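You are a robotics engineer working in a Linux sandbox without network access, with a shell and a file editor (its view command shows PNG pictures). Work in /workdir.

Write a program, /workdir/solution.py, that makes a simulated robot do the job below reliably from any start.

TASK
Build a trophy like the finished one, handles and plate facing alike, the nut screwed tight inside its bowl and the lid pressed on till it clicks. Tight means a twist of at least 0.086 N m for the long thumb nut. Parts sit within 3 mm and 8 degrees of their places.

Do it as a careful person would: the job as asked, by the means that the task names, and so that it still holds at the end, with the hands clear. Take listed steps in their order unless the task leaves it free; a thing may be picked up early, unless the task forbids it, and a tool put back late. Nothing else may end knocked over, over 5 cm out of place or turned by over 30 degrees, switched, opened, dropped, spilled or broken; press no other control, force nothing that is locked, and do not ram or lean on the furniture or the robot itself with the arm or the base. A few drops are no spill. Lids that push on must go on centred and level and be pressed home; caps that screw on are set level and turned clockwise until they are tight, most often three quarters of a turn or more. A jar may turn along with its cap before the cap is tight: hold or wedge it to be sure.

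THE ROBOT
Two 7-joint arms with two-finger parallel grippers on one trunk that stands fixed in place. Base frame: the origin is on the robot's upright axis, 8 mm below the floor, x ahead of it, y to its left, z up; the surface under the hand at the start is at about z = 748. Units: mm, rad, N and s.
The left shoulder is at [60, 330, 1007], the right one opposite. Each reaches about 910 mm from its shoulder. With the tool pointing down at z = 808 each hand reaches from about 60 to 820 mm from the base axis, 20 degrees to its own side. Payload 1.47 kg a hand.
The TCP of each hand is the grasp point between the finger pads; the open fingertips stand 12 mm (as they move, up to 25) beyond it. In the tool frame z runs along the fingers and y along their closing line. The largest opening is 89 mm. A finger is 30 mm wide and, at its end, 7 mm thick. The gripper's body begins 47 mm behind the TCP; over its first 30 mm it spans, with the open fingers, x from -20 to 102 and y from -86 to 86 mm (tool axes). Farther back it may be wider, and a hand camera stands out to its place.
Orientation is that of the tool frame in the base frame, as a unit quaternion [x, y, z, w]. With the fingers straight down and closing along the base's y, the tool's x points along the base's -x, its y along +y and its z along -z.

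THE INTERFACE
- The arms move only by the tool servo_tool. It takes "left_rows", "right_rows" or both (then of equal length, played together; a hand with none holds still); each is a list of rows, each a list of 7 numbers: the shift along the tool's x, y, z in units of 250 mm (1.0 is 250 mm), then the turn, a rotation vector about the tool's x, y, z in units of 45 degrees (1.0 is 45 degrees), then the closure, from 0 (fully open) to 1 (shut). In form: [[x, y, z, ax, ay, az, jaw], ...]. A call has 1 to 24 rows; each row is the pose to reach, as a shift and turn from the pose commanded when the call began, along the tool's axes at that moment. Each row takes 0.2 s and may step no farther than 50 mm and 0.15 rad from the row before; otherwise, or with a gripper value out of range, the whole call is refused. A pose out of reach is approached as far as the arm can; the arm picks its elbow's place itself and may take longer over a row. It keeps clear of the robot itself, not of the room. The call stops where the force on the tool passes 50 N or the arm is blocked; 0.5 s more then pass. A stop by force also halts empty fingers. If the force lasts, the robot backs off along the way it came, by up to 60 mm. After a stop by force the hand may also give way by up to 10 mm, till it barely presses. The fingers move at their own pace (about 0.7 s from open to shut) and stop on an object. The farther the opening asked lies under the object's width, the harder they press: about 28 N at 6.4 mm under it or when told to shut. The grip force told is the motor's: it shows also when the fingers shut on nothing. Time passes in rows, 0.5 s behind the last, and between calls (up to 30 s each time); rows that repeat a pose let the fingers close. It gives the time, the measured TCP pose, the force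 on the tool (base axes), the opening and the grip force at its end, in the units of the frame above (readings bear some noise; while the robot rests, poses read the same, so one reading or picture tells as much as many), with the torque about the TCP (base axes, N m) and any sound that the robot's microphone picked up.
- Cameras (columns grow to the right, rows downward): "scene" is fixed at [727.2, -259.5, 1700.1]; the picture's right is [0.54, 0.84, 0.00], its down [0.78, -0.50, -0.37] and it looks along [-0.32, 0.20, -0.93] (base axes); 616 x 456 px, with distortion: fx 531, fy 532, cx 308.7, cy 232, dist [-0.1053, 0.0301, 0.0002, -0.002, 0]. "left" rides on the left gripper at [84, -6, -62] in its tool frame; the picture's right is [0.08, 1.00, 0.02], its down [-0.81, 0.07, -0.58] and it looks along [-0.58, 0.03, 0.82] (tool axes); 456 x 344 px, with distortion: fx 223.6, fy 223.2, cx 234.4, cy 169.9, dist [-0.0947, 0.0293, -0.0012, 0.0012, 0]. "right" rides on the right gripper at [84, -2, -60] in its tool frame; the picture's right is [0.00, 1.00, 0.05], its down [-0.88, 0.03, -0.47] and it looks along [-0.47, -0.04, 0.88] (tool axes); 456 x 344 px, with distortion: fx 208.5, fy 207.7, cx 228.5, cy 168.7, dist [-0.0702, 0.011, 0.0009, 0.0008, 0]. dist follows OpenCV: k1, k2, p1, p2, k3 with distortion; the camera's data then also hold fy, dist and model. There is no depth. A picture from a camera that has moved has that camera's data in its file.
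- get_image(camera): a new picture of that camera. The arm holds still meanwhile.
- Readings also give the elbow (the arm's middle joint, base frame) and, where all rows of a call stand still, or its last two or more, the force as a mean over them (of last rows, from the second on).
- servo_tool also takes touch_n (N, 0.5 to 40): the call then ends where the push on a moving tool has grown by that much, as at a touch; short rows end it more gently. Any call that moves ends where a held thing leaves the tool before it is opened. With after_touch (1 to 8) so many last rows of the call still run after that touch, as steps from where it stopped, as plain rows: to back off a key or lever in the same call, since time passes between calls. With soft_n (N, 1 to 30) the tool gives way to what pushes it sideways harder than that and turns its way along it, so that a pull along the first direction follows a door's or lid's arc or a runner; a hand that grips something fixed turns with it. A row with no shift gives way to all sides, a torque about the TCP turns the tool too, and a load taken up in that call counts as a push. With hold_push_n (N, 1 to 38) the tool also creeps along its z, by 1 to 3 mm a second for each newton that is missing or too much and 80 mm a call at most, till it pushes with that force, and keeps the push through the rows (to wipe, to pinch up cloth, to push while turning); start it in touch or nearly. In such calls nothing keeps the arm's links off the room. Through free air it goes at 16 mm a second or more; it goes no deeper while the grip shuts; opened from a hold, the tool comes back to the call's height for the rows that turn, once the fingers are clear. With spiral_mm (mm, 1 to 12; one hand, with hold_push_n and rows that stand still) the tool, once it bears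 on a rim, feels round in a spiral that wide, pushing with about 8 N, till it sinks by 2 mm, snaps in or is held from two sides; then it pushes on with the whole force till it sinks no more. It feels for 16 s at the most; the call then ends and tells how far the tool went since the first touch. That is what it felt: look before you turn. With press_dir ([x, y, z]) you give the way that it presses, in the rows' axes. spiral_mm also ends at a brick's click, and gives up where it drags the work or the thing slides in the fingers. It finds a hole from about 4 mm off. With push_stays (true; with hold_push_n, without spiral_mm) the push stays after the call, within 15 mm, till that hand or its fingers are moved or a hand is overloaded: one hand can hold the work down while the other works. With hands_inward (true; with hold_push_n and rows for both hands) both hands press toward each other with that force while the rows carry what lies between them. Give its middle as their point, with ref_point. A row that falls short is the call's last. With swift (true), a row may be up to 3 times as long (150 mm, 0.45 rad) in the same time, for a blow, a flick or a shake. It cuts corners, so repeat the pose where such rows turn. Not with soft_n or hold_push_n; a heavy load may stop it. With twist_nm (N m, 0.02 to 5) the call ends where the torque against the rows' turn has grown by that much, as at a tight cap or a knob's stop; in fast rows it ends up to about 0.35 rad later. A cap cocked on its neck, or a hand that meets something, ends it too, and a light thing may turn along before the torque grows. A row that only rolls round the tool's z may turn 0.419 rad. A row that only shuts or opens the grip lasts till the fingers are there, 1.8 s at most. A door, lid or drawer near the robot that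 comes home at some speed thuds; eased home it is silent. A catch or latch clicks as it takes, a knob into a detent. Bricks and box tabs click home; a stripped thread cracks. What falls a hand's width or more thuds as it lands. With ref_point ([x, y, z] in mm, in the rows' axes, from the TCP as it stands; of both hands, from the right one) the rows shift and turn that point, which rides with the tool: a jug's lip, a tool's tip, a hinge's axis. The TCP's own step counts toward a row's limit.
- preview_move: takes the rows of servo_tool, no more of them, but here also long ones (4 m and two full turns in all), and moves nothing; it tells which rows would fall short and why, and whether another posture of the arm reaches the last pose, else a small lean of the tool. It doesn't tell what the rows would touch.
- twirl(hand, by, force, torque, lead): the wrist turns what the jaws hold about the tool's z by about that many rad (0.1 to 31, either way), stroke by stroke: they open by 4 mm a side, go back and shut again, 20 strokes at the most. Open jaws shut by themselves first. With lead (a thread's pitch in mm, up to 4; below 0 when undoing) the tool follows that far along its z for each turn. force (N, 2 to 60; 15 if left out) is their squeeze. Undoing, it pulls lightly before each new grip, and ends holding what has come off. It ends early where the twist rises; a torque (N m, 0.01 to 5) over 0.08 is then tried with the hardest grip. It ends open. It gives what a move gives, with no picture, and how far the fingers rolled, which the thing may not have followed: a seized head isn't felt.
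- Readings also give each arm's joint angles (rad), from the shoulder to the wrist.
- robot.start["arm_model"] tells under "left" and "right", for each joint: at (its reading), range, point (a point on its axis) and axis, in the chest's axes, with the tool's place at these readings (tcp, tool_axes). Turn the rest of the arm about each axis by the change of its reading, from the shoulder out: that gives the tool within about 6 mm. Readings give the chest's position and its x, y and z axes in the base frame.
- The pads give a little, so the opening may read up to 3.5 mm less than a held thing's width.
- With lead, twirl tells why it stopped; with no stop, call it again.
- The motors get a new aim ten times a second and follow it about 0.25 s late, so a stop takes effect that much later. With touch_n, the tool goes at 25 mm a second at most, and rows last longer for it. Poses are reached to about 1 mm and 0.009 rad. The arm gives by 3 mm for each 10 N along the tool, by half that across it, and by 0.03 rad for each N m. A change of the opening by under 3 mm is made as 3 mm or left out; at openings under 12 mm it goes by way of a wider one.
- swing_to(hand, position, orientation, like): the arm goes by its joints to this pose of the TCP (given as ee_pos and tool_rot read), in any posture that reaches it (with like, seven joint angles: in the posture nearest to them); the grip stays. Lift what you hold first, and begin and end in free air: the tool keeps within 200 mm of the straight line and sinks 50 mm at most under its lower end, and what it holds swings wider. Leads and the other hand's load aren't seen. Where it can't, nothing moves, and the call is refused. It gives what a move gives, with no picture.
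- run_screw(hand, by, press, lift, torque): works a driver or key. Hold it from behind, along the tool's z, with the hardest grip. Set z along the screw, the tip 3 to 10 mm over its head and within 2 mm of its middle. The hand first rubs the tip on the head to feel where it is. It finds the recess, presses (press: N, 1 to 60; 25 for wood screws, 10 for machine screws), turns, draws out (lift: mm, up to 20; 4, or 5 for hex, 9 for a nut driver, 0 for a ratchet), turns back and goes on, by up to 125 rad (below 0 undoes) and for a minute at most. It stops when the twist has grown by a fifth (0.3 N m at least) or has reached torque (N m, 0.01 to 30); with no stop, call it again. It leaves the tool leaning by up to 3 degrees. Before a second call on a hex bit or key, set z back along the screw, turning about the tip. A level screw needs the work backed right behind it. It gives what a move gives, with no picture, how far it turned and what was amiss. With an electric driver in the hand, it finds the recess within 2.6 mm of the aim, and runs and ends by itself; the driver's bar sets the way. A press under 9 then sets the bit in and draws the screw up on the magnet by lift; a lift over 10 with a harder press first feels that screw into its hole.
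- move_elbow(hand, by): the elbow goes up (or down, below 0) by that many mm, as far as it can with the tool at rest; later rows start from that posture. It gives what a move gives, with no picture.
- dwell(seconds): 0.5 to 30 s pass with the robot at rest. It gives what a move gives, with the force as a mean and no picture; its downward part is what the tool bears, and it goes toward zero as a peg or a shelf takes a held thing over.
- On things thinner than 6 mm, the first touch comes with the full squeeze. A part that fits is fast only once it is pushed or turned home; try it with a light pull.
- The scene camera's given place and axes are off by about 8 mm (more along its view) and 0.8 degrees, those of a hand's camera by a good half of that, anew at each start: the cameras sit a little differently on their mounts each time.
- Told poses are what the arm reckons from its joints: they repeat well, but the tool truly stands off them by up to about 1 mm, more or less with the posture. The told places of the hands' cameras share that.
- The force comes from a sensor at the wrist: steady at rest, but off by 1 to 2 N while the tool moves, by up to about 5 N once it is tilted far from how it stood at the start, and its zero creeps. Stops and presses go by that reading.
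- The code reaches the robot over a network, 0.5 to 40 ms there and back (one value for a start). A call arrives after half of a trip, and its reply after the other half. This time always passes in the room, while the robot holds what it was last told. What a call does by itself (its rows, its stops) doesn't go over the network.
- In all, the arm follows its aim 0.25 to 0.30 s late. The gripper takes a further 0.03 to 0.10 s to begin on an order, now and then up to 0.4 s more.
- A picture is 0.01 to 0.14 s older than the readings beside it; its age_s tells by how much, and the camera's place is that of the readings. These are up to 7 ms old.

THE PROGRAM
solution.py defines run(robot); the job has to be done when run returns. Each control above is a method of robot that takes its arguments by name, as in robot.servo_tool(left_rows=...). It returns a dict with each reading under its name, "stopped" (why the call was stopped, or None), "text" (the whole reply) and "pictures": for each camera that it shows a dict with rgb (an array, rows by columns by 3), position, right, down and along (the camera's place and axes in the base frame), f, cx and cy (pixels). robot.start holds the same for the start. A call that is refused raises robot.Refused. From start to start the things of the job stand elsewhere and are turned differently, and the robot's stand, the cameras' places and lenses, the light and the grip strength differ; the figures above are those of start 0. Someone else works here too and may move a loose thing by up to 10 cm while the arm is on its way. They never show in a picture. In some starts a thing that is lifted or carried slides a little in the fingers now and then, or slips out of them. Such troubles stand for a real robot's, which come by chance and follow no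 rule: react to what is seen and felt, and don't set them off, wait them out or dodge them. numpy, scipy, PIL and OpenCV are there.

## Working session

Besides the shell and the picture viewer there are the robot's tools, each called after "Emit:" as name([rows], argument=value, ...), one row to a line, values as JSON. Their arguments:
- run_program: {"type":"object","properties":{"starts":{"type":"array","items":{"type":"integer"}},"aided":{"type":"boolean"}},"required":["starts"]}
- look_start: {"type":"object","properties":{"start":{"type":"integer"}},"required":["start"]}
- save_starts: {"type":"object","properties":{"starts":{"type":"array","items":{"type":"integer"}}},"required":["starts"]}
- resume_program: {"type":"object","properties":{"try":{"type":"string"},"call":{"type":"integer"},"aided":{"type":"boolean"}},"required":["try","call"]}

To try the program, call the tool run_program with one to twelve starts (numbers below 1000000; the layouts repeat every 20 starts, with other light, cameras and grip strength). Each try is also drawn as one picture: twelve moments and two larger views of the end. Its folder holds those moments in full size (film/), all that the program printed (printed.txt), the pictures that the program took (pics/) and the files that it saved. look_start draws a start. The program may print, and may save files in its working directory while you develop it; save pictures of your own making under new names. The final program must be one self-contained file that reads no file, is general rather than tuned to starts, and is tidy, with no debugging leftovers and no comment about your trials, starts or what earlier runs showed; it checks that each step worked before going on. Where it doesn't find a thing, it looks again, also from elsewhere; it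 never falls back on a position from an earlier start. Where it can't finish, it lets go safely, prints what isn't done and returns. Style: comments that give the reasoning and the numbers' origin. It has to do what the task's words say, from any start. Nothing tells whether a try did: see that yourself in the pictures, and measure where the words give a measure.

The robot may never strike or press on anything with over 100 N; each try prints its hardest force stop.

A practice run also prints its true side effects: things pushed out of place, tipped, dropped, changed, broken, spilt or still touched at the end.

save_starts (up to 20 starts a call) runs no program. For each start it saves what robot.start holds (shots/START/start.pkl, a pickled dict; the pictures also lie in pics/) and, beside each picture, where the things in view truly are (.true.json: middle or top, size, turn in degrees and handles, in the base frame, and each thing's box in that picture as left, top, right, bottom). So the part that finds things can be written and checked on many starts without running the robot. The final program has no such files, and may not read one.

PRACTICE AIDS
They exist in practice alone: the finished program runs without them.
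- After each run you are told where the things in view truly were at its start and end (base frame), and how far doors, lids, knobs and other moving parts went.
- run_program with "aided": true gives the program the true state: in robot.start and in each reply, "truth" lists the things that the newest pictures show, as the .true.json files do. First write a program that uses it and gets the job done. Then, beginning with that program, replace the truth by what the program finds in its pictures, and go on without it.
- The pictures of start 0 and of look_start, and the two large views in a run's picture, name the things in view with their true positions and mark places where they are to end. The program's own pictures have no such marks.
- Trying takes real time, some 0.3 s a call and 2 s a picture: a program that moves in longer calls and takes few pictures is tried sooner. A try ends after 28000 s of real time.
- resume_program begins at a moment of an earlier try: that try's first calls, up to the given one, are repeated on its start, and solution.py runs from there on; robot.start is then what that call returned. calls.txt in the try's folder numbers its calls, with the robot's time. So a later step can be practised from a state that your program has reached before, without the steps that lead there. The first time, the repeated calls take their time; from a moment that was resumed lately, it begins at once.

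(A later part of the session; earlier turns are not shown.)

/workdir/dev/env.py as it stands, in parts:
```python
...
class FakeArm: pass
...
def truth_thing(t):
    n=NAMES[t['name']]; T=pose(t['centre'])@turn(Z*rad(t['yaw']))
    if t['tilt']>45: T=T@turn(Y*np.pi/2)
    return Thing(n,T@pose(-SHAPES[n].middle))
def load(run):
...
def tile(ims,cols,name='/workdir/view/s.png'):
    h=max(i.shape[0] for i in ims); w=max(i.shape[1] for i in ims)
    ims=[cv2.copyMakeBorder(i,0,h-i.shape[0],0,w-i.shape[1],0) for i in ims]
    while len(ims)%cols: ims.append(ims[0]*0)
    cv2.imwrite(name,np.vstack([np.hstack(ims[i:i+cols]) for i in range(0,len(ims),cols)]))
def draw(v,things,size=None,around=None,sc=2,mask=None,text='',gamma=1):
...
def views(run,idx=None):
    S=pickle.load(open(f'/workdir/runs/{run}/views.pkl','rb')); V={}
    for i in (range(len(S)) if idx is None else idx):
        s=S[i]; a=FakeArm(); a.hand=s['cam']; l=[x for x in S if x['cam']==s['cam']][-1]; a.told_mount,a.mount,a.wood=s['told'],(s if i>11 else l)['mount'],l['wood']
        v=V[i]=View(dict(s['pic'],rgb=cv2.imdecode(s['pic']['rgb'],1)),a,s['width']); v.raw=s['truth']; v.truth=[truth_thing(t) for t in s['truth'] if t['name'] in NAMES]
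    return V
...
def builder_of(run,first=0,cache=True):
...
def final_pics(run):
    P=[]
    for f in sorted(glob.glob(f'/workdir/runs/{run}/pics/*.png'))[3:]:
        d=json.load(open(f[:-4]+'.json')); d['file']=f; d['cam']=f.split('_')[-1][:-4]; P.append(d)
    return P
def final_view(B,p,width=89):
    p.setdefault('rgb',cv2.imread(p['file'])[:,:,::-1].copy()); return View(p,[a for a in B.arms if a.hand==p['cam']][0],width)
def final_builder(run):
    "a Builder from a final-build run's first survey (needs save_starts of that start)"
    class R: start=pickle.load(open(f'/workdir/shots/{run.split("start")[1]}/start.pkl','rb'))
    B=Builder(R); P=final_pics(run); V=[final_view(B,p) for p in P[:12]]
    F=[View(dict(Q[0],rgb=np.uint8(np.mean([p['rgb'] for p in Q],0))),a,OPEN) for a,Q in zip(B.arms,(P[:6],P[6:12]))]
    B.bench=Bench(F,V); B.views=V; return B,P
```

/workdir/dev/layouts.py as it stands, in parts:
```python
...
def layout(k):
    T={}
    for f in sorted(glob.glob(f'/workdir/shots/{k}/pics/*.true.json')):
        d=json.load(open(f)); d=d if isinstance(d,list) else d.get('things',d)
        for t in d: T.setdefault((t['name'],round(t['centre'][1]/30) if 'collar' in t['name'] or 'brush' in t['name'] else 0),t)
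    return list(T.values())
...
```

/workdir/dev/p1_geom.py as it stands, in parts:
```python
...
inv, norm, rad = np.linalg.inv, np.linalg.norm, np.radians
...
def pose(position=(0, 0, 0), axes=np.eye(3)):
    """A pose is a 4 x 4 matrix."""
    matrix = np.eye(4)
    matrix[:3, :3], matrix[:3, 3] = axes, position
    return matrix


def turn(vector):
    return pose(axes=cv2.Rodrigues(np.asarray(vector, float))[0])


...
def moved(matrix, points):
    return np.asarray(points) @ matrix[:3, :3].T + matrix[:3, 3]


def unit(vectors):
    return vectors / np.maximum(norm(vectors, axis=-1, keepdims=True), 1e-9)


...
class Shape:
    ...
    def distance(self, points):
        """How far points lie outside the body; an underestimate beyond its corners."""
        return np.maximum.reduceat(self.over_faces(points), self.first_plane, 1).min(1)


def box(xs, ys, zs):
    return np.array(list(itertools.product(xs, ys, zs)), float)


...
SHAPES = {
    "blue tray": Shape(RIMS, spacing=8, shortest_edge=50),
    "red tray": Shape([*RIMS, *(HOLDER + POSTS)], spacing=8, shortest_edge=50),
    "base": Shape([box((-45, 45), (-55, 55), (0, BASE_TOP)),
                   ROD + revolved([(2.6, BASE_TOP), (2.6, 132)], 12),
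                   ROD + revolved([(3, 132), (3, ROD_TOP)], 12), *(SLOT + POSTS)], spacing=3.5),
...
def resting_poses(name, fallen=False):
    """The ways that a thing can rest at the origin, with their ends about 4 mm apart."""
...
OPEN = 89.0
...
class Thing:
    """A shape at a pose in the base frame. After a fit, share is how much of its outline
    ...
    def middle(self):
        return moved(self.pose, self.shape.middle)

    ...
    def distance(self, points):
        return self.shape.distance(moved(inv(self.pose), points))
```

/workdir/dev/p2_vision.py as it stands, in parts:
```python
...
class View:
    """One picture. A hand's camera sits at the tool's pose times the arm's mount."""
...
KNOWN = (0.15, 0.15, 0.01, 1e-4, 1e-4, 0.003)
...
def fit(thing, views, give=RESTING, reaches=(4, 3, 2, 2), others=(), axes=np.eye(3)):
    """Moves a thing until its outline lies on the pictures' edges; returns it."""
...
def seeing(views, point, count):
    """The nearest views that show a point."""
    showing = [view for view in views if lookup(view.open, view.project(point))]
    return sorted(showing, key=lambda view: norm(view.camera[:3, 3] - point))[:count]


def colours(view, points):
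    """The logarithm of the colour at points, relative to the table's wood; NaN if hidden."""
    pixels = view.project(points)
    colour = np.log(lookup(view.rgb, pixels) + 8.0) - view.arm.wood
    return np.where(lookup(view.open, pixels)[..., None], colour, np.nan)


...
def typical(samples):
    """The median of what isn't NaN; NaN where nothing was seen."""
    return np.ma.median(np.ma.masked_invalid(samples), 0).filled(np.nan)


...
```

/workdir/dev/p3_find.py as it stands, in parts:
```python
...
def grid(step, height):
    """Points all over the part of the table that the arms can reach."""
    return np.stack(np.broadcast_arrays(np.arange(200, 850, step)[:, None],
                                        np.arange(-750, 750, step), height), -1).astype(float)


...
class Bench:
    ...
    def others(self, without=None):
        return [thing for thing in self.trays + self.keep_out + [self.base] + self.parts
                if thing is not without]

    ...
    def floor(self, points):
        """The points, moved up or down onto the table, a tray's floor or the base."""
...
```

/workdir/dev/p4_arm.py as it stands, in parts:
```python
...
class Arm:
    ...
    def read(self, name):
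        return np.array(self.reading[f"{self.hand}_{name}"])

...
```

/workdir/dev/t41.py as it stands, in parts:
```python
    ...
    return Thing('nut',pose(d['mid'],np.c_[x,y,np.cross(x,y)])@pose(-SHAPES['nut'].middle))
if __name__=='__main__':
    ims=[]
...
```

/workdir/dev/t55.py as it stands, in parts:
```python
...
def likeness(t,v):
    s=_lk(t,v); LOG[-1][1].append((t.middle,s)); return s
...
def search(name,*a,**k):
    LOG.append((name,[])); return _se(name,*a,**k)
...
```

```bash
cd /workdir; cat dev/env.py; cat dev/t45.py; cat dev/t55.py
```

```text
import sys,pickle,time,glob,os,json
_d='/workdir/dev/'
for _f in sorted(glob.glob(_d+'p[0-9]_*.py'))+[_d+'trace.py']: exec(compile(open(_f).read(),_f,'exec'))
np.set_printoptions(suppress=True,precision=2,linewidth=200)
class FakeArm: pass
NAMES={'marble trophy base':'base','trophy plate':'plate','trophy plinth':'plinth','trophy collar':'collar','trophy column':'column','trophy stem':'stem','trophy bowl':'bowl','long thumb nut':'nut','star lid':'lid','finished trophy':'finished trophy','red trophy parts tray':'red tray','blue trophy parts tray':'blue tray'}
def truth_thing(t):
    n=NAMES[t['name']]; T=pose(t['centre'])@turn(Z*rad(t['yaw']))
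    if t['tilt']>45: T=T@turn(Y*np.pi/2)
    return Thing(n,T@pose(-SHAPES[n].middle))
def load(run):
    S=pickle.load(open(run+'/shots.pkl','rb')); arms={}; truth={}
    for s in S:
        for t in s.get('truth') or []:
            if t['name'] in NAMES: truth.setdefault((t['name'],round(t['centre'][1]/50) if 'collar' in t['name'] else 0),truth_thing(t))
        h=s['cam']
        if h=='scene': continue
        if h not in arms:
            a=arms[h]=FakeArm(); a.name=h; a.told_mount=inv(s['T'][h])@told_pose(s['pic']); a.mount=a.told_mount.copy()
        s['v']=View(s['pic'],arms[h],s['width'][h])
    return S,arms,list(truth.values())
def tile(ims,cols,name='/workdir/view/s.png'):
    h=max(i.shape[0] for i in ims); w=max(i.shape[1] for i in ims)
    ims=[cv2.copyMakeBorder(i,0,h-i.shape[0],0,w-i.shape[1],0) for i in ims]
    while len(ims)%cols: ims.append(ims[0]*0)
    cv2.imwrite(name,np.vstack([np.hstack(ims[i:i+cols]) for i in range(0,len(ims),cols)]))
def draw(v,things,size=None,around=None,sc=2,mask=None,text='',gamma=1):
    im=v.rgb[:,:,::-1].copy(); o=np.zeros(2); out=(int(im.shape[1]*sc),int(im.shape[0]*sc))
    if around is not None:
        p=v.project(around); c=(p.min(0)+p.max(0))/2; r=(p.max(0)-p.min(0)).max()/2+6; sc=size/2/r; o=c-r; out=(size,size)
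    im=cv2.warpAffine(im,np.array([[sc,0,-o[0]*sc],[0,sc,-o[1]*sc]]),out,flags=cv2.INTER_CUBIC)
    im=(255*(im/255.)**gamma).astype(np.uint8)
    for t in things:
        for p in v.outline(t.looks,t.pose,[x for x in things if x is not t],mask)[1]:
            cv2.circle(im,tuple(np.int32((p-o)*sc*8)),8,(0,255,0),-1,cv2.LINE_AA,3)
    cv2.putText(im,text,(3,14),0,.5,(255,255,0),1)
    return im
def true_cal(S,arms,truth,names=('base','plinth','column','collar','bowl','plate'),verbose=False):
    "mounts from the true places"
    T=[t for t in truth if t.name in names]
    for h,a in arms.items():
        V=[s['v'] for s in S if s['cam']==h and s['tag']=='cal']
        if not V: continue
        for reach in (6,5,4,3,2,2,1.5):
            A=[];B=[]
            for v in V:
                for t in T:
                    p,g,o,l=evidence(v,t.shape,t.pose,reach); A.append(-twist_terms(p,g,v.camera)); B.append(o)
            A=np.vstack(A);B=np.concatenate(B); x=np.linalg.solve(A.T@A+np.diag(1/np.square([4]*3+[.01]*3)),A.T@B)
            a.mount=a.mount@pose(x[:3])@turn(x[3:])
        D=inv(a.told_mount)@a.mount
        if verbose: print(h,D[:3,3],np.degrees(turn_of(D)))
def finger_views():
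    V=[]
    for p,t,m in pickle.load(open('/workdir/dev/fingers.pkl','rb')):
        a=FakeArm(); a.told_mount,a.mount=t,m; v=View(p,a,88.8); v.tool=np.eye(4); V.append(v)
    return V
def load_cal(r,like=None):
    S,arms,truth=load(r); D=pickle.load(open('/workdir/dev/true_mounts.pkl','rb'))[like or r]
    for h,a in arms.items(): a.mount=a.told_mount@D[h]
    return S,arms,truth
def views(run,idx=None):
    S=pickle.load(open(f'/workdir/runs/{run}/views.pkl','rb')); V={}
    for i in (range(len(S)) if idx is None else idx):
        s=S[i]; a=FakeArm(); a.hand=s['cam']; l=[x for x in S if x['cam']==s['cam']][-1]; a.told_mount,a.mount,a.wood=s['told'],(s if i>11 else l)['mount'],l['wood']
        v=V[i]=View(dict(s['pic'],rgb=cv2.imdecode(s['pic']['rgb'],1)),a,s['width']); v.raw=s['truth']; v.truth=[truth_thing(t) for t in s['truth'] if t['name'] in NAMES]
    return V
def nearest(v,name): return min([t for t in v.truth if t.name==name],key=lambda t:norm(t.middle-v.tool[:3,3]),default=None)
import re
def marks(run,tag): return [(int(m[1]),m[2]) for m in re.finditer(r'#(\d+) '+tag+r' <(\w+)',open(f'/workdir/runs/{run}/trace.txt').read())]
def builder_of(run,first=0,cache=True):
    "a Builder with the bench from a run's first survey"
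    k=int(run.split('start')[1])%20
    class R: start=pickle.load(open(f'/workdir/shots/{k}/start.pkl','rb'))
    B=Builder(R); S=pickle.load(open(f'/workdir/runs/{run}/views.pkl','rb'))[first:first+12]; F=[];V=[]
    _DEV['truth']=[t for s in S for t in s['truth']]
    for a in B.arms:
        P=[dict(s['pic'],rgb=cv2.imdecode(s['pic']['rgb'],1)) for s in S if s['cam']==a.hand]
        a.told_mount=a.mount=[s for s in S if s['cam']==a.hand][0]['told']
        V+=[View(p,a,OPEN) for p in P]; F.append(View(dict(P[0],rgb=np.uint8(np.mean([p['rgb'] for p in P],0))),a,OPEN))
    B.bench=Bench(F,V); B.views=V
    return B
def true_builder(k):
    sys.path.insert(0,'/workdir/dev'); from layouts import layout
    class R: start=pickle.load(open(f'/workdir/shots/{k}/start.pkl','rb'))
    B=Builder(R); T=[truth_thing(t) for t in layout(k) if t['name'] in NAMES]
    b=B.bench=Bench.__new__(Bench); b.base=[t for t in T if t.name=='base'][0]; b.table=b.base.pose[2,3]
    b.trays=sorted([t for t in T if 'tray' in t.name],key=lambda t:t.name)[::-1]; b.keep_out=[Thing('keep-out',pose([*t.middle[:2],b.table])) for t in T if 'fini' in t.name]
    b.parts=[t for t in T if t.name in DISTINCT]; b.settle(b.trays+b.parts); b.clutter=np.zeros((0,3)); b.felt=[]
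    return B
def final_pics(run):
    P=[]
    for f in sorted(glob.glob(f'/workdir/runs/{run}/pics/*.png'))[3:]:
        d=json.load(open(f[:-4]+'.json')); d['file']=f; d['cam']=f.split('_')[-1][:-4]; P.append(d)
    return P
def final_view(B,p,width=89):
    p.setdefault('rgb',cv2.imread(p['file'])[:,:,::-1].copy()); return View(p,[a for a in B.arms if a.hand==p['cam']][0],width)
def final_builder(run):
    "a Builder from a final-build run's first survey (needs save_starts of that start)"
    class R: start=pickle.load(open(f'/workdir/shots/{run.split("start")[1]}/start.pkl','rb'))
    B=Builder(R); P=final_pics(run); V=[final_view(B,p) for p in P[:12]]
    F=[View(dict(Q[0],rgb=np.uint8(np.mean([p['rgb'] for p in Q],0))),a,OPEN) for a,Q in zip(B.arms,(P[:6],P[6:12]))]
    B.bench=Bench(F,V); B.views=V; return B,P
"t45.py run x y z margin size n|idx..: crops of a final-build run's pictures round a point"
exec(open('/workdir/dev/env.py').read())
run=sys.argv[1]; P=np.array(sys.argv[2:5],float); m=float(sys.argv[5]); size=int(sys.argv[6])
F=sorted(glob.glob(f'/workdir/runs/{run}/pics/*.png'))[3:]; ims=[]
for i in map(int,sys.argv[7:]):
    f=F[i]; d=json.load(open(f[:-4]+'.json')); d['rgb']=cv2.imread(f)[:,:,::-1].copy()
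    a=FakeArm(); a.told_mount=a.mount=pose((84,0,-61)); v=View(d,a,89)
    ims.append(draw(v,[],size=size,around=P+box((-m,m),(-m,m),(0,)),text=f'{i} '+os.path.basename(f)))
tile(ims,min(len(ims),4))
"rank of the true candidate in the first survey's searches"
exec(open('/workdir/dev/env.py').read())
def trace(*a): pass
_lk=likeness; LOG=[]
def likeness(t,v):
    s=_lk(t,v); LOG[-1][1].append((t.middle,s)); return s
_se=search
def search(name,*a,**k):
    LOG.append((name,[])); return _se(name,*a,**k)
for r in sorted(sum((glob.glob(f'/workdir/runs/{k}*/views.pkl') for k in sys.argv[1:]),[])):
    r=r.split('/')[-2]; LOG.clear(); t0=time.time()
    try: B=builder_of(r)
    except Exception as e: print(r,'ERR',repr(e)); continue
    T={}
    for t in _DEV['truth']:
        if t['name'] in NAMES: T.setdefault(NAMES[t['name']],[]).append(np.array(t['centre']))
    out=[]
    for n,C in LOG:
        if n in T and 'tray' not in n and 'fini' not in n:
            ok=[k for k,(m,s) in enumerate(C) if min(norm((m-c)[:2]) for c in T[n])<5 and s>0.3]
            out.append(f"{n[:4]} {ok[0] if ok else 'MISS'}:{max([C[k][1] for k in ok],default=0):.2f}/{max([s for m,s in C if min(norm((m-c)[:2]) for c in T[n])>20],default=0):.2f}".replace('0.','.'))
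    wrong=[p.name for p in B.bench.parts if min(norm((p.middle-c)[:2]) for c in T[p.name])>5]
    print(r,' '.join(out),len(B.bench.parts),wrong or '',round(time.time()-t0),flush=True)
```

Emit:
save_starts(starts=[400,401,402,403,404,405,406,407,408,409])

```text
shots/400: start.pkl, pics/000_scene.true.json, pics/000_right.true.json, pics/000_left.true.json
shots/401: start.pkl, pics/000_scene.true.json, pics/000_right.true.json, pics/000_left.true.json
shots/402: start.pkl, pics/000_scene.true.json, pics/000_right.true.json, pics/000_left.true.json
shots/403: start.pkl, pics/000_scene.true.json, pics/000_right.true.json, pics/000_left.true.json
shots/404: start.pkl, pics/000_scene.true.json, pics/000_right.true.json, pics/000_left.true.json
shots/405: start.pkl, pics/000_scene.true.json, pics/000_right.true.json, pics/000_left.true.json
shots/406: start.pkl, pics/000_scene.true.json, pics/000_right.true.json, pics/000_left.true.json
shots/407: start.pkl, pics/000_scene.true.json, pics/000_right.true.json, pics/000_left.true.json
shots/408: start.pkl, pics/000_scene.true.json, pics/000_right.true.json, pics/000_left.true.json
shots/409: start.pkl, pics/000_scene.true.json, pics/000_right.true.json, pics/000_left.true.json
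```

```bash
cd /workdir; export OMP_NUM_THREADS=1 OPENBLAS_NUM_THREADS=1
cat > dev/t56.py <<'E'
exec(open('/workdir/dev/env.py').read())
def trace(*a): pass
B,P=final_builder('043_start405'); b=B.bench
print(b.table,[(p.name,round(p.support,2)) for p in b.parts],len(P))
n=Thing('nut',pose([436,-279,b.table+8])@turn(rad(-177)*Z)@turn(np.pi/2*Y)@pose(-SHAPES['nut'].middle))
for k in (0,len(P)-12,len(P)-24,len(P)-36):
    V=[final_view(B,p) for p in P[k:k+12]]
    S=seeing(V,n.middle,8); t=fit(Thing('nut',n.pose.copy()),S,others=b.others())
    inside = (t.corners + t.middle) / 2
    print(k,len(S),t.middle,t.share,t.support,likeness(t,S),typical(np.vstack([colours(view, inside) for view in S])))
    print([round(fit(Thing('nut',t.pose.copy()),[v],KNOWN).support,2) for v in S])
    spots=b.floor(grid(3,b.table).reshape(-1,3)); spots=spots[np.min([norm(spots - tray.middle, axis=1) for tray in b.trays], 0) < 350]
    F=search('nut',V,spots[spots[:,2]<=b.table],resting_poses('nut',True),b.others())
    print([(tuple(f.middle[:2].round()),round(f.support,2)) for f in F[:6]])
    if k==0: tile([draw(v,x,size=200,around=t.corners+0) for x in ([],[t]) for v in S],len(S))
E
python3 dev/t56.py 2>&1 | sed 's/np.float64//g'
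```

```text
738.0045725425312 [('bowl', (0.5)), ('lid', (0.61)), ('plinth', (0.81)), ('column', (0.77)), ('collar', (0.84)), ('collar', (0.78)), ('stem', (0.54)), ('plate', (0.55))] 211
0 8 [ 436.66 -278.98  746.  ] 0.439044731187583 0.36815255519090095 0.36815255519090095 [-0.03  0.11  0.23]
[(0.35), (0.31), (0.25), (0.31), (0.29), (0.31), (0.34), (0.27)]
[(((437.0), (-279.0)), (0.37)), (((439.0), (-269.0)), (0.32)), (((683.0), (311.0)), (0.28)), (((700.0), (412.0)), (0.28)), (((772.0), (373.0)), (0.27)), (((635.0), (-113.0)), (0.27))]
199 8 [ 436.72 -278.75  746.  ] 0.45411003701422203 0.35153911793774917 0.35153911793774917 [-0.08  0.07  0.17]
[(0.33), (0.4), (0.22), (0.33), (0.28), (0.3), (0.33), (0.24)]
[(((812.0), (324.0)), (0.41)), (((721.0), (243.0)), (0.4)), (((437.0), (-279.0)), (0.38)), (((701.0), (411.0)), (0.34)), (((440.0), (-269.0)), (0.31)), (((771.0), (370.0)), (0.27))]
187 8 [ 437.06 -279.35  746.  ] 0.4342478265527337 0.3250361988936367 0.3250361988936367 [-0.05  0.09  0.19]
[(0.36), (0.26), (0.25), (0.35), (0.25), (0.32), (0.14), (0.15)]
[(((437.0), (-279.0)), (0.36)), (((438.0), (-269.0)), (0.35)), (((688.0), (429.0)), (0.34)), (((765.0), (368.0)), (0.3)), (((774.0), (376.0)), (0.28)), (((702.0), (414.0)), (0.28))]
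175 7 [ 436.65 -279.12  746.  ] 0.4161484944723797 0.35589018251833227 0.35589018251833227 [-0.07  0.07  0.18]
[(0.45), (0.28), (0.26), (0.26), (0.39), (0.27), (0.2)]
[(((811.0), (322.0)), (0.46)), (((809.0), (321.0)), (0.46)), (((437.0), (-280.0)), (0.4)), (((720.0), (243.0)), (0.33)), (((439.0), (-270.0)), (0.29)), (((702.0), (413.0)), (0.25))]
```

View /workdir/view/s.png

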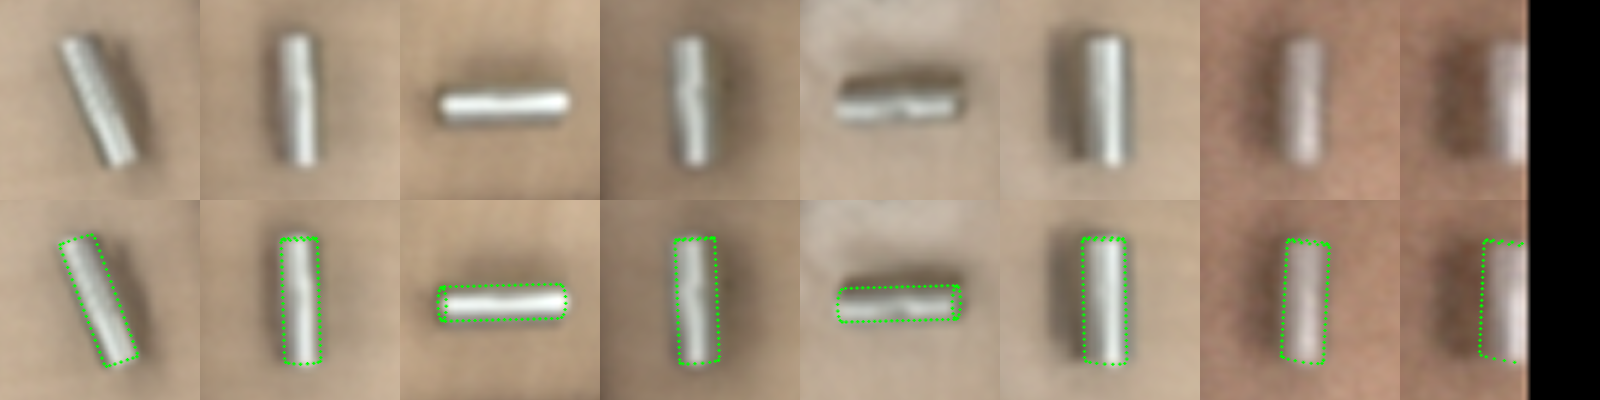

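```bash
cd /workdir; sed -n 1315,1500p solution.py
```

```text
ABOVE = 35.0               # from this far over the rod, the camera sees its tip past the part
TRIES = 12                 # for each part


def entry_height(name):
    """The height above the table at which a part's foot meets what guides it."""
    return {"plate": BASE_TOP + POST_HEIGHT, "lid": 162.0}.get(name, ROD_TOP)


def skew(part, seat):
    """By how much a part is turned out of its place."""
    turned = turn_of(inv(seat) @ part.pose)[2]
    return wrapped(turned, PERIOD[part.name]) if part.name in PERIOD else 0.0


class Builder:
    """Does the job step by step; done counts the PLACES that are filled."""

    def __init__(self, robot):
        self.arms = [Arm(robot, "left"), Arm(robot, "right")]
        self.bench, self.held, self.done = None, None, 0
        self.arrived = False                   # the next part may be on the trophy already
        self.last_held = pose()                # a part's pose when a hand last had it
        self.elsewhere = itertools.cycle(ELSEWHERE)
        self.sides = itertools.cycle(rad((0, 50, -50)))

    @property
    def clicked(self):
        return any(arm.heard_click for arm in self.arms)

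    def count_done(self, done):
        """What is on the trophy counts as part of the base from then on."""
        self.done, self.arrived = done, False
        self.bench.base.shape = Shape(SHAPES["base"].pieces + [
            moved(place, piece) for name, place in PLACES[:done] for piece in SHAPES[name].pieces
        ], spacing=3.5)
        for arm in self.arms:
            arm.heard_click = False

    # ---- looking

    def go(self, arm, at, opening=OPEN):
        """Takes an empty hand to a pose, with the other one out of its way."""
        for other in self.arms:
            if other is not arm:
                other.park()
        arm.travel(at, opening)

    def widest(self, at, least):
        """How far the jaws may open here, to give the camera a free view."""
        points = self.bench.obstacles()
        return max([least] + [width for width in (50, OPEN) if room(at, points, width, least) > 10])

    def survey(self):
        """Finds the base and all parts that are still needed, in twelve pictures."""
        fingers, views, stops = [], [], np.add(SURVEY, next(self.elsewhere))
        for arm in self.arms:
            pictures = []
            for x, y, yaw, tilt in stops:
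                self.go(arm, tool_pose((x, arm.side * y, CRUISE), arm.side * rad(yaw), rad(tilt)))
                pictures.append(arm.picture())
            views += [View(picture, arm, OPEN) for picture in pictures]
            # In the mean of all pictures only the fingers stay sharp.
            mean = np.uint8(np.mean([picture["rgb"] for picture in pictures], 0))
            fingers.append(View(dict(pictures[0], rgb=mean), arm, OPEN))
        if self.bench is None:
            self.bench = Bench(fingers, views)
        else:
            names = [name for name, _ in PLACES[self.done:]]
            self.bench.find_trays(views, np.zeros(1))
            self.bench.take_stock(views, names, fell_at=self.last_held[:3, 3])
        self.bench.map_surface(views)

    def look_at(self, part, bearing, distance=170):
        """A picture of a part from about 60 degrees above it, and from about this side."""
        point, points = part.middle, self.bench.obstacles()
        arms = sorted(self.arms, key=lambda arm: norm(arm.aim[:3, 3] - point))
        for slack, farther, arm, (yaw, tilt) in itertools.product(
                rad((0, 20, -20, 40, -40)), (0, 40, 90), arms, rad([(0, 0), (180, 60)])):
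            at = tool_pose(0, bearing + slack + yaw, tilt)
            at[:3, 3] = point - moved(at @ arm.mount, (distance + farther) * Z)
            if at[2, 3] > self.bench.table + 70 and room(at, points) > 15 and arm.reaches(at):
                self.go(arm, at)
                return arm.view()
        self.bench.forget(part.name)
        raise Setback(f"no camera can get near the {part.name}")

    def lose(self, part, why):
        self.bench.forget(part.name)
        raise Setback(f"the {part.name} {why}")

    def confirm(self, part, views, earlier=()):
        """Corrects a part's pose by closer pictures, or counts it as lost if it isn't there."""
        others, give = self.bench.others(part), SEATED if earlier else RESTING
        probe = fit(Thing(part.name, part.pose), views, give, (8, 6, 4, 3, 2), others)
        # A standing part gets 0.45 to 0.9, a lying one as little as 0.28, bare table up to 0.2.
        if probe.share < (0.33 if part.upright else 0.26):
            self.lose(part, "isn't where it was")
        part.pose = fit(part if earlier else probe, [*views, *earlier], others=others).pose

    def find_again(self, thing, arm, shift):
        """Finds a thing that this hand has just moved, within 30 mm of the expected shift."""
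        arm.set_jaws(self.widest(arm.aim, arm.opening))
        steps = np.arange(-30.0, 31, 1.5)
        spots = thing.pose[:3, 3] + shift + box(steps, steps, (0,))
        found = search(thing.name, [arm.view()], spots, resting_poses(thing.name),
                       self.bench.others(thing), shape=thing.shape)
        if not found or found[0].support < SEEN:
            self.lose(thing, "was lost from sight")
        thing.pose = found[0].pose

    def inspect(self, part):
        """Looks at both sides of the plate, or both ends of a lying nut, to tell its way round."""
        mark, axis, flips = (lettering, X, (X, Y, Z)) if part.name == "plate" else (bore, Y, (X,))
        bearing = heading(part.pose[:3, :3] @ axis)
        views = [self.look_at(part, bearing + side) for side in rad((-90, 90))]
        if part.name == "plate" and not part.upright:    # two sides show whether it is propped up
            flat, propped = (fit(copy.copy(part), views, give, (10, 8, 6, 4, 3, 2))
                             for give in (RESTING, PROPPED))
            if propped.support > flat.support + 0.15:
                part.pose = propped.pose
        self.confirm(part, views)
        ways = [part.pose] + [part.pose @ part.half_turn(flip) for flip in flips]
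        # A plate mostly topples about its length: hidden lines still run the way that they did.
        marks = [mark(views, at) + 0.01 * at[:3, 0] @ self.last_held[:3, 0] for at in ways]
        part.pose = ways[np.argmax(marks)]
        if part.name == "plate" and max(marks) < 0.5:
            self.lose(part, "can't be read")
        return views

    def hold_of(self, part, move, view):
        """How the part really sits in the fingers. One picture hardly tells a slide from a
        shift aside, so it takes the least of both that explains the picture."""
        gripped, ratings = view.tool @ inv(move.hold), {}
        closing, axis = view.tool[:3, 1], gripped[:3, 2]
        for slide in np.arange(-0.7 * SLIDE, 1.5 * SLIDE):
            slid = raised(gripped, -slide)
            probe = fit(Thing(part.name, slid), [view], HELD, (4, 3, 2, 2), [self.bench.base],
                        np.c_[np.cross(closing, axis), closing, axis])
            shift = norm((probe.pose - slid)[:2, 3])
            ratings[probe] = probe.support - 0.07 * shift - 0.05 * (slide != 0)
        part.pose = max(ratings, key=ratings.get).pose
        return inv(part.pose) @ view.tool

    def find_base(self, view, part):
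        """Refines the base's pose, or takes a new one if it has clearly been pushed."""
        base = self.bench.base
        pushed = fit(copy.copy(base), [view], RESTING, (8, 6, 6, 4, 3, 2, 2), [part])
        probe = fit(copy.copy(base), [view], KNOWN, (6, 4, 3, 2, 2), [part])
        level = view.tool[2, 2] > -0.4         # such a hand may hide nearly all of the trophy
        if pushed.support > probe.support + 0.08 and not level:
            probe = pushed
        if probe.support > 0.35:
            base.pose = probe.pose
        elif not level:
            self.lose(base, "isn't where it was")

    def on_trophy(self, name, place, view=None):
        """The part as a picture shows it in its place, turned whichever way, or None."""
        base = self.bench.base
        part = Thing(name, base.pose @ place)
        view = view or self.look_at(part, heading(-base.pose[:3, 1]) + next(self.sides), 200)
        self.find_base(view, part)
        if name == "plate":                    # its slot leaves it no turn
            fit(part, [view], SEATED, others=[base])
        else:
            part = fit_turned(name, part.pose, [view], SEATED, [base])
        off = norm((part.pose - base.pose @ place)[:3, 3])
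        return part if part.support > SEEN and off < 3 else None

    # ---- handling

    def grasp(self, part, move, lift, views=()):
        """Comes down on a part and shuts the jaws on it, looking twice on the way."""
        arm = move.arm
        above = raised(part.pose @ move.hold, lift)
        self.go(arm, above, self.widest(above, move.opening))
        self.confirm(part, [arm.view()], views)
        take, arm.opening, self.last_held = part.pose @ move.hold, move.opening, part.pose
        arm.follow([arm.aim, raised(take, lift)])
        if arm.lower(take[2, 3], 4) and arm.aim[2, 3] > take[2, 3] + 1.5:
            self.bench.felt.append(arm.tips)
            raise Setback(f"the hand met something on its way to the {part.name}")
        self.confirm(part, [arm.view()], views)
        self.shut_on(part, arm, move.width)
```

```bash
cd /workdir; sed -n 1720,1802p solution.py; nproc; ls runs/*/views.pkl | wc -l; ls -d runs/036* runs/038* runs/043* | wc -l; ls shots | tr '\n' ' '
```

```text
                arm.servo(between(arm.aim, at, 2))
            base.pose = rest
            self.let_go(found[0], 30)
            self.find_again(base, arm, 0)

    def fetch(self, parts, place, lift):
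        """Mounts whichever of these like parts is easiest to take, and returns it as it is
        then seen. Where one move can't do that, it only gets a part to a better spot."""
        bench, name, views = self.bench, parts[0].name, []
        if name == "plate" or (name == "nut" and not parts[0].upright):
            views = self.inspect(parts[0])
        goal, rise = bench.base.pose @ place, entry_height(name) - place[2, 3] + ABOVE
        plans = [(move, part) for part in parts
                 for move in moves(bench, self.arms, part, part.pose, lift, goal, rise)[:1]]
        if not plans:
            self.make_ready(parts[0], goal, rise, views)
            return None
        move, part = max(plans, key=lambda plan: plan[0].merit)
        self.pick(part, move, lift, views)
        bench.parts = [other for other in bench.parts if other is not part]
        return self.mount(part, move, place)

    def advance(self):
        """Takes one step toward getting the next part onto the trophy."""
        name, place = PLACES[self.done]
        loose = raised(place, NUT_TRAVEL if name == "nut" else 0)
        if not self.arrived and not (self.bench and self.bench.named(name)):
            self.survey()
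        if self.arrived or not self.bench.named(name):
            self.arrived = False
            part = self.on_trophy(name, loose) or self.on_trophy(name, place)
        else:
            if name not in ("nut", "lid"):     # till then the rod's tip stands free
                self.bring_base_near()
            part = self.fetch(self.bench.named(name), loose, HOVER)
        if part is None:
            return
        self.arrived, seat = True, self.bench.base.pose @ place
        if name == "lid" and not self.clicked:
            self.fetch([part], place, ABOVE)
        elif not (name in ("plinth", "bowl") and self.straighten(part, seat)):
            if name == "nut":
                self.tighten(part, place)
            self.count_done(self.done + 1)

    def free_hands(self):
        """After a setback: puts back what is still held, and lifts the hands clear."""
        if self.held:
            part, move, rest, lift = self.held
            arm = move.arm
            self.bench.forget(part.name)
            with contextlib.suppress(Setback):
                if arm.width > 1 and not arm.stuck():
                    back = move._replace(postures=(arm.read("joint angles"), move.postures[0]))
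                    self.set_down(part, back, rest, lift)
            if self.held and arm.width > 1:    # it is fast, or the way back is barred
                arm.lower(self.bench.table, 4)
                self.let_go(move, HOVER)
            self.held, self.last_held = None, arm.aim @ inv(move.hold)
        for arm in self.arms:
            if arm.opening == 0 and arm.width > 1:       # still shut on something that rests
                arm.set_jaws(min(arm.width + 12, OPEN))
            if arm.aim[2, 3] < CRUISE - 15:
                arm.follow(arm.climb(arm.aim, CRUISE))


def run(robot):
    builder, tries = Builder(robot), collections.Counter()
    while builder.done < len(PLACES) and tries[builder.done] < TRIES:
        tries[builder.done] += 1
        try:
            builder.advance()
        except Setback as setback:
            print(f"Setback with the {PLACES[builder.done][0]}: {setback}")
            with contextlib.suppress(Setback):
                builder.free_hands()
    for arm in builder.arms:
        with contextlib.suppress(Setback):
            arm.park()
    if builder.done < len(PLACES):
        print("Not done, still to be fitted:", ", ".join(name for name, _ in PLACES[builder.done:]))
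    else:
        print("The trophy is built: the nut is tight and the lid has clicked.")
2
154
30
0 1 10 11 12 13 14 15 16 17 18 19 2 200 206 209 217 218 219 3 4 400 401 402 403 404 405 406 407 408 409 5 6 7 8 9 
```

Emit:
save_starts(starts=[201,202,203,204,205,207,208,210,211,212,213,214,215,216])

```text
shots/201: start.pkl, pics/000_scene.true.json, pics/000_right.true.json, pics/000_left.true.json
shots/202: start.pkl, pics/000_scene.true.json, pics/000_right.true.json, pics/000_left.true.json
shots/203: start.pkl, pics/000_scene.true.json, pics/000_right.true.json, pics/000_left.true.json
shots/204: start.pkl, pics/000_scene.true.json, pics/000_right.true.json, pics/000_left.true.json
shots/205: start.pkl, pics/000_scene.true.json, pics/000_right.true.json, pics/000_left.true.json
shots/207: start.pkl, pics/000_scene.true.json, pics/000_right.true.json, pics/000_left.true.json
shots/208: start.pkl, pics/000_scene.true.json, pics/000_right.true.json, pics/000_left.true.json
shots/210: start.pkl, pics/000_scene.true.json, pics/000_right.true.json, pics/000_left.true.json
shots/211: start.pkl, pics/000_scene.true.json, pics/000_right.true.json, pics/000_left.true.json
shots/212: start.pkl, pics/000_scene.true.json, pics/000_right.true.json, pics/000_left.true.json
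shots/213: start.pkl, pics/000_scene.true.json, pics/000_right.true.json, pics/000_left.true.json
shots/214: start.pkl, pics/000_scene.true.json, pics/000_right.true.json, pics/000_left.true.json
shots/215: start.pkl, pics/000_scene.true.json, pics/000_right.true.json, pics/000_left.true.json
shots/216: start.pkl, pics/000_scene.true.json, pics/000_right.true.json, pics/000_left.true.json
```

```bash
cd /workdir; export OMP_NUM_THREADS=1 OPENBLAS_NUM_THREADS=1; ls runs/*/views.pkl | cut -d/ -f2 | cut -d_ -f1 | uniq -c | tr '\n' ';'; mkdir -p dev/cache
cat > dev/t57.py <<'E'
"cache the first survey's bench and nut candidates of runs -> dev/cache/RUN.pkl"
exec(open('/workdir/dev/env.py').read())
def trace(*a): pass
_se=search; C=[]
def search(name,*a,**k):
    F=_se(name,*a,**k)
    if name=='nut': C.extend((f.pose.copy(),f.support,f.share) for f in F)
    return F
for r in sys.argv[1:]:
    out=f'/workdir/dev/cache/{r}.pkl'; C.clear(); t0=time.time()
    if os.path.exists(out): continue
    try: B=builder_of(r) if os.path.exists(f'/workdir/runs/{r}/views.pkl') else final_builder(r)[0]
    except Exception as e: print(r,'ERR',repr(e)); continue
    b=B.bench
    pickle.dump(dict(C=list(C),table=b.table,arms={a.hand:(a.told_mount,a.mount,a.wood) for a in B.arms},things=[(t.name,t.pose,t.support) for t in b.others()]),open(out,'wb'))
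    print(r,round(time.time()-t0),len(b.parts),flush=True)
E
L=$(cd runs; ls -d 043* 038* 036* 041* 033* 032* 024* 021* 2>/dev/null)
(echo $L | tr ' ' '\n' | xargs -P2 -n4 python3 dev/t57.py > dev/t57.log 2>&1 &) ; sleep 240; cat dev/t57.log; echo $L | wc -w
```

```text
      4 015;      6 016;      8 017;      8 018;      5 019;      6 020;      8 021;      6 022;      6 023;     10 024;      6 026;      6 027;      1 028;      1 029;      1 030;      1 031;     12 032;     11 033;     12 034;     12 035;      4 037;     12 041;      8 042;021_start63 95 9
021_start69 99 9
021_start64 89 9
021_start71 88 9
83
```

```bash
cd /workdir; export OMP_NUM_THREADS=1 OPENBLAS_NUM_THREADS=1
cat > dev/t58.py <<'E'
"patches of nut candidates from the cache -> dev/cache/all.pkl"
exec(open('/workdir/dev/env.py').read())
sys.path.insert(0,'/workdir/dev'); from layouts import layout
def cached_views(r,D,first=0):
    arms={}
    for h,(t,m,w) in D['arms'].items():
        a=arms[h]=FakeArm(); a.hand=h; a.told_mount,a.mount,a.wood=t,m,w
    if os.path.exists(f'/workdir/runs/{r}/views.pkl'):
        S=pickle.load(open(f'/workdir/runs/{r}/views.pkl','rb'))[first:first+12]
        return [View(dict(s['pic'],rgb=cv2.imdecode(s['pic']['rgb'],1)),arms[s['cam']],OPEN) for s in S]
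    return [View(dict(p,rgb=cv2.imread(p['file'])[:,:,::-1].copy()),arms[p['cam']],OPEN) for p in final_pics(r)[first:first+12]]
def true_nut(r): return [truth_thing(t) for t in layout(int(r.split('start')[1])%20) if 'nut' in t['name']][0]
E
python3 - <<'E'
exec(open('/workdir/dev/t58.py').read())
for k in range(20):
    n=true_nut(f'start{k}'); print(k,n.middle,n.upright)
E
sleep 500; wc -l dev/t57.log
```

```text
0 [552. 209. 760.] False
1 [ 472. -397.  742.] False
2 [379. 194. 755.] False
3 [ 522. -390.  744.] False
4 [ 439. -283.  758.] False
5 [ 436. -279.  754.] False
6 [ 458. -393.  761.] True
7 [556. 303. 751.] False
8 [ 427. -372.  760.] False
9 [ 479. -377.  748.] False
10 [ 595. -416.  740.] False
11 [ 601. -500.  752.] False
12 [ 537. -113.  762.] False
13 [ 610. -334.  739.] False
14 [430. 190. 767.] True
15 [ 614. -251.  748.] False
16 [ 573. -264.  743.] False
17 [ 425. -348.  755.] False
18 [ 567. -476.  751.] False
19 [564. 445. 751.] False
16 dev/t57.log
```

```bash
cd /workdir; export OMP_NUM_THREADS=1 OPENBLAS_NUM_THREADS=1
cat > dev/t59.py <<'E'
exec(open('/workdir/dev/t58.py').read())
out='/workdir/dev/cache/all.pk'; A=pickle.load(open(out,'rb')) if os.path.exists(out) else {}
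for f in sorted(glob.glob('/workdir/dev/cache/0*.pkl')):
    r=os.path.basename(f)[:-4]
    if r in A: continue
    D=pickle.load(open(f,'rb')); V=cached_views(r,D); n=true_nut(r); L=[]
    O=[Thing(a,b) for a,b,c in D['things'] if a!='nut']
    for at,sup,sh in D['C']:
        t=Thing('nut',at)
        if sup<0.22 or not all(o.distance(t.middle[None])>0 for o in O): continue
        S=seeing(V,t.middle,8)
        G=moved(at,box((-5,),np.arange(-16.,17),np.arange(-10.,51))).reshape(33,61,3)
        L.append(dict(at=at,sup=sup,sh=sh,up=t.upright,err=norm((t.middle-n.middle)[:2]),ang=np.degrees(np.arccos(min(1,abs(at[:3,2]@n.pose[:3,2])))),patch=np.float32([colours(v,G) for v in S])))
    A[r]=L
pickle.dump(A,open(out,'wb'))
E
sleep 560; wc -l dev/t57.log
```

```text
30 dev/t57.log
```

```bash
cd /workdir; export OMP_NUM_THREADS=1 OPENBLAS_NUM_THREADS=1; python3 dev/t59.py
cat > dev/t60.py <<'E'
exec(open('/workdir/dev/env.py').read())
A=pickle.load(open('/workdir/dev/cache/all.pk','rb'))
T=[];F=[]
for r,L in A.items():
    t=[c for c in L if c['err']<4 and c['ang']<15]; f=[c for c in L if c['err']>6]
    if t: T.append((r,max(t,key=lambda c:c['sup'])))
    else: print('no true',r)
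    F+=[(r,c) for c in f]
def im(r,c):
    p=np.nan_to_num(typical(c['patch'])); p=np.uint8(np.clip(np.exp(p)*(170,145,120),0,255))[:,:,::-1]
    p=cv2.resize(p,None,fx=2.5,fy=2.5,interpolation=cv2.INTER_CUBIC); cv2.putText(p,f"{r.split('start')[1]} {c['sup']:.2f} {c['err']:.0f}{'U'*int(c['up'])}",(2,10),0,.38,(0,255,255),1); return p
T.sort(key=lambda x:x[1]['sup']); F.sort(key=lambda x:-x[1]['sup'])
if __name__=='__main__':
    print(len(T),len(F)); tile([im(*x) for x in T[:20]]+[im(*x) for x in F[:40]],10)
E
python3 dev/t60.py
```

```text
30 256
```

View /workdir/view/s.png

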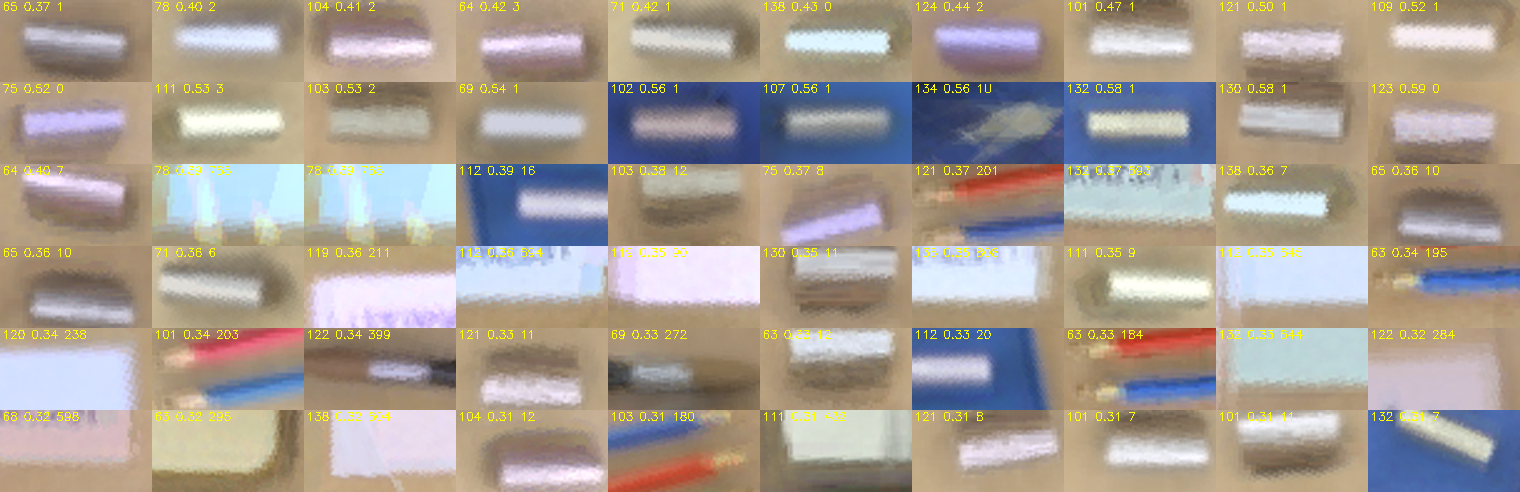

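```bash
cd /workdir; export OMP_NUM_THREADS=1 OPENBLAS_NUM_THREADS=1; python3 dev/t59.py
cat > dev/t61.py <<'E'
__name__='x'
exec(open('/workdir/dev/t60.py').read())
y,z=np.meshgrid(np.arange(-16.,17),np.arange(-10.,51),indexing='ij')
def R(c,W,Lz,w,ch):
    p=np.nan_to_num(c.setdefault('m',typical(c['patch'])) if 'm' not in c else c['m']); m=(abs(y)<=W)&(abs(z-20)<=Lz); band=((abs(y)<=w)&(abs(z-20)<=20))[m]; p=p[m]
    if ch is None:
        p=p-p.mean(0); b=band-band.mean(); return norm(b@p)/norm(b)/norm(p)
    return np.corrcoef(band,p@ch)[0,1]
for W,Lz,w in ((10,28,5),(12,30,5),(8,30,4),(10,30,4)):
  for ch in (None,(0,1,0),(1,1,1),(0,1,1)):
    t=np.array([R(c,W,Lz,w,ch) for r,c in T if not c['up']]); f=np.array([R(c,W,Lz,w,ch) for r,c in F if not c['up'] and c['err']>25]); g=np.array([R(c,W,Lz,w,ch) for r,c in F if not c['up'] and c['err']<25])
    print(W,Lz,w,ch,np.sort(t)[:4],np.median(t).round(2),np.sort(f)[::-1][:5],np.sort(g)[::-1][:3])
print([(r,round(c['sup'],2)) for r,c in T if c['up']],[(r,round(c['sup'],2),round(c['err'])) for r,c in F if c['up']][:5])
E
python3 dev/t61.py | sed 's/np.float64//g'
```

```text
10 28 5 None [0.46 0.64 0.66 0.68] 0.81 [0.57 0.56 0.56 0.54 0.53] [0.67 0.62 0.61]
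10 28 5 (0, 1, 0) [0.36 0.53 0.56 0.56] 0.8 [0.58 0.58 0.58 0.53 0.53] [0.69 0.63 0.6 ]
10 28 5 (1, 1, 1) [0.44 0.63 0.64 0.66] 0.8 [0.57 0.57 0.55 0.55 0.51] [0.68 0.61 0.6 ]
10 28 5 (0, 1, 1) [0.48 0.67 0.7  0.71] 0.82 [0.57 0.57 0.55 0.53 0.53] [0.66 0.62 0.62]
12 30 5 None [0.45 0.6  0.61 0.64] 0.8 [0.56 0.56 0.53 0.53 0.53] [0.71 0.65 0.63]
12 30 5 (0, 1, 0) [0.33 0.47 0.52 0.52] 0.77 [0.58 0.54 0.54 0.53 0.52] [0.72 0.66 0.62]
12 30 5 (1, 1, 1) [0.42 0.58 0.59 0.61] 0.79 [0.54 0.54 0.54 0.54 0.51] [0.72 0.64 0.62]
12 30 5 (0, 1, 1) [0.46 0.64 0.66 0.69] 0.8 [0.53 0.53 0.52 0.52 0.52] [0.67 0.64 0.61]
8 30 4 None [0.44 0.59 0.66 0.66] 0.8 [0.6  0.56 0.55 0.55 0.51] [0.62 0.61 0.61]
8 30 4 (0, 1, 0) [0.34 0.53 0.56 0.6 ] 0.8 [0.58 0.58 0.54 0.53 0.51] [0.62 0.61 0.61]
8 30 4 (1, 1, 1) [0.42 0.58 0.65 0.65] 0.8 [0.57 0.57 0.53 0.5  0.5 ] [0.61 0.61 0.6 ]
8 30 4 (0, 1, 1) [0.45 0.61 0.68 0.68] 0.81 [0.62 0.56 0.56 0.51 0.51] [0.63 0.62 0.59]
10 30 4 None [0.45 0.61 0.65 0.67] 0.8 [0.6  0.54 0.53 0.52 0.51] [0.64 0.63 0.61]
10 30 4 (0, 1, 0) [0.35 0.54 0.55 0.59] 0.79 [0.55 0.53 0.53 0.5  0.49] [0.66 0.64 0.61]
10 30 4 (1, 1, 1) [0.43 0.59 0.64 0.65] 0.81 [0.52 0.52 0.49 0.49 0.48] [0.65 0.64 0.61]
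10 30 4 (0, 1, 1) [0.46 0.63 0.68 0.69] 0.8 [0.62 0.52 0.52 0.48 0.48] [0.66 0.63 0.63]
[('032_start134', (0.56)), ('033_start134', (0.59)), ('032_start126', (0.64))] [('021_start71', (0.29), 17), ('024_start119', (0.28), 89)]
```

```bash
cd /workdir; export OMP_NUM_THREADS=1 OPENBLAS_NUM_THREADS=1; sleep 400; python3 dev/t59.py
cat > dev/t62.py <<'E'
__name__='x'
exec(open('/workdir/dev/t60.py').read())
y,z=np.meshgrid(np.arange(-16.,17),np.arange(-30.,31),indexing='ij')
def feats(c):
    p=np.nan_to_num(typical(c['patch'])); M=lambda y0,z0,hy,hz:p[(abs(y-y0)<=hy)&(abs(z-z0)<=hz)].mean(0)
    d=np.array([M(0,s*15,3,3)-M(0,s*26,3,3) for s in (1,-1)]+[M(0,s*15,3,3)-M(t*10,s*15,3,3) for s in (1,-1) for t in (1,-1)])
    u=unit(d.mean(0)); m=(abs(y)<=10)&(abs(z)<=28); band=((abs(y)<=5)&(abs(z)<=20))[m]
    return [(d@u).min(), d.mean(1).min(), d[:,1:].mean(1).min(), d.max(1).min(), np.corrcoef(band,p[m]@(0,1,1))[0,1]]
t=np.array([feats(c)+[c['sup']] for r,c in T if not c['up']]); f=np.array([feats(c)+[c['sup']] for r,c in F if not c['up'] and c['err']>25]); g=np.array([feats(c)+[c['sup']] for r,c in F if not c['up'] and c['err']<25])
print(len(t),len(f),len(g))
for k in range(t.shape[1]): print(k,np.sort(t[:,k])[:6],np.median(t[:,k]).round(2),np.sort(f[:,k])[::-1][:6],np.sort(g[:,k])[::-1][:4])
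E
python3 dev/t62.py | sed 's/np.float64//g'
```

```text
no true 033_start153
no true 036_start204
40 270 73
0 [-0.1   0.04  0.11  0.17  0.23  0.23] 0.6 [0.27 0.18 0.18 0.16 0.15 0.14] [0.52 0.43 0.42 0.27]
1 [-0.12 -0.08 -0.01  0.07  0.08  0.11] 0.32 [0.02 0.02 0.01 0.01 0.01 0.  ] [0.16 0.03 0.   0.  ]
2 [-0.09 -0.04  0.05  0.13  0.13  0.14] 0.32 [0.03 0.02 0.02 0.02 0.01 0.01] [ 0.06  0.02  0.02 -0.01]
3 [-0.05 -0.01  0.11  0.19  0.21  0.24] 0.48 [0.12 0.08 0.08 0.06 0.04 0.04] [0.39 0.1  0.09 0.05]
4 [0.21 0.36 0.39 0.48 0.58 0.67] 0.79 [0.57 0.57 0.55 0.53 0.53 0.5 ] [0.66 0.62 0.62 0.57]
5 [0.33 0.35 0.37 0.4  0.41 0.42] 0.53 [0.41 0.39 0.39 0.37 0.37 0.36] [0.43 0.43 0.4  0.39]
```

```bash
cd /workdir; export OMP_NUM_THREADS=1 OPENBLAS_NUM_THREADS=1
cat > dev/t63.py <<'E'
exec(open('/workdir/dev/t62.py').read())
T2=sorted([x for x in T if not x[1]['up']],key=lambda x:feats(x[1])[2])[:8]
G=sorted([x for x in F if not x[1]['up'] and x[1]['err']<25],key=lambda x:-x[1]['sup'])[:8]
N=[(r,c) for r in ('033_start153','036_start204') for c in sorted(A[r],key=lambda c:c['err'])[:4]]
tile([im(*x) for x in T2+G+N],8)
print([(r,round(c['ang'])) for r,c in T2+N])
E
python3 dev/t63.py | tail -1
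```

```text
[('036_start205', 12), ('033_start151', 1), ('036_start201', 2), ('032_start135', 2), ('033_start145', 1), ('024_start104', 0), ('032_start136', 0), ('021_start71', 4), ('033_start153', 20), ('033_start153', 4), ('033_start153', 50), ('033_start153', 47), ('036_start204', 14), ('036_start204', 21), ('036_start204', 0), ('036_start204', 2)]
```

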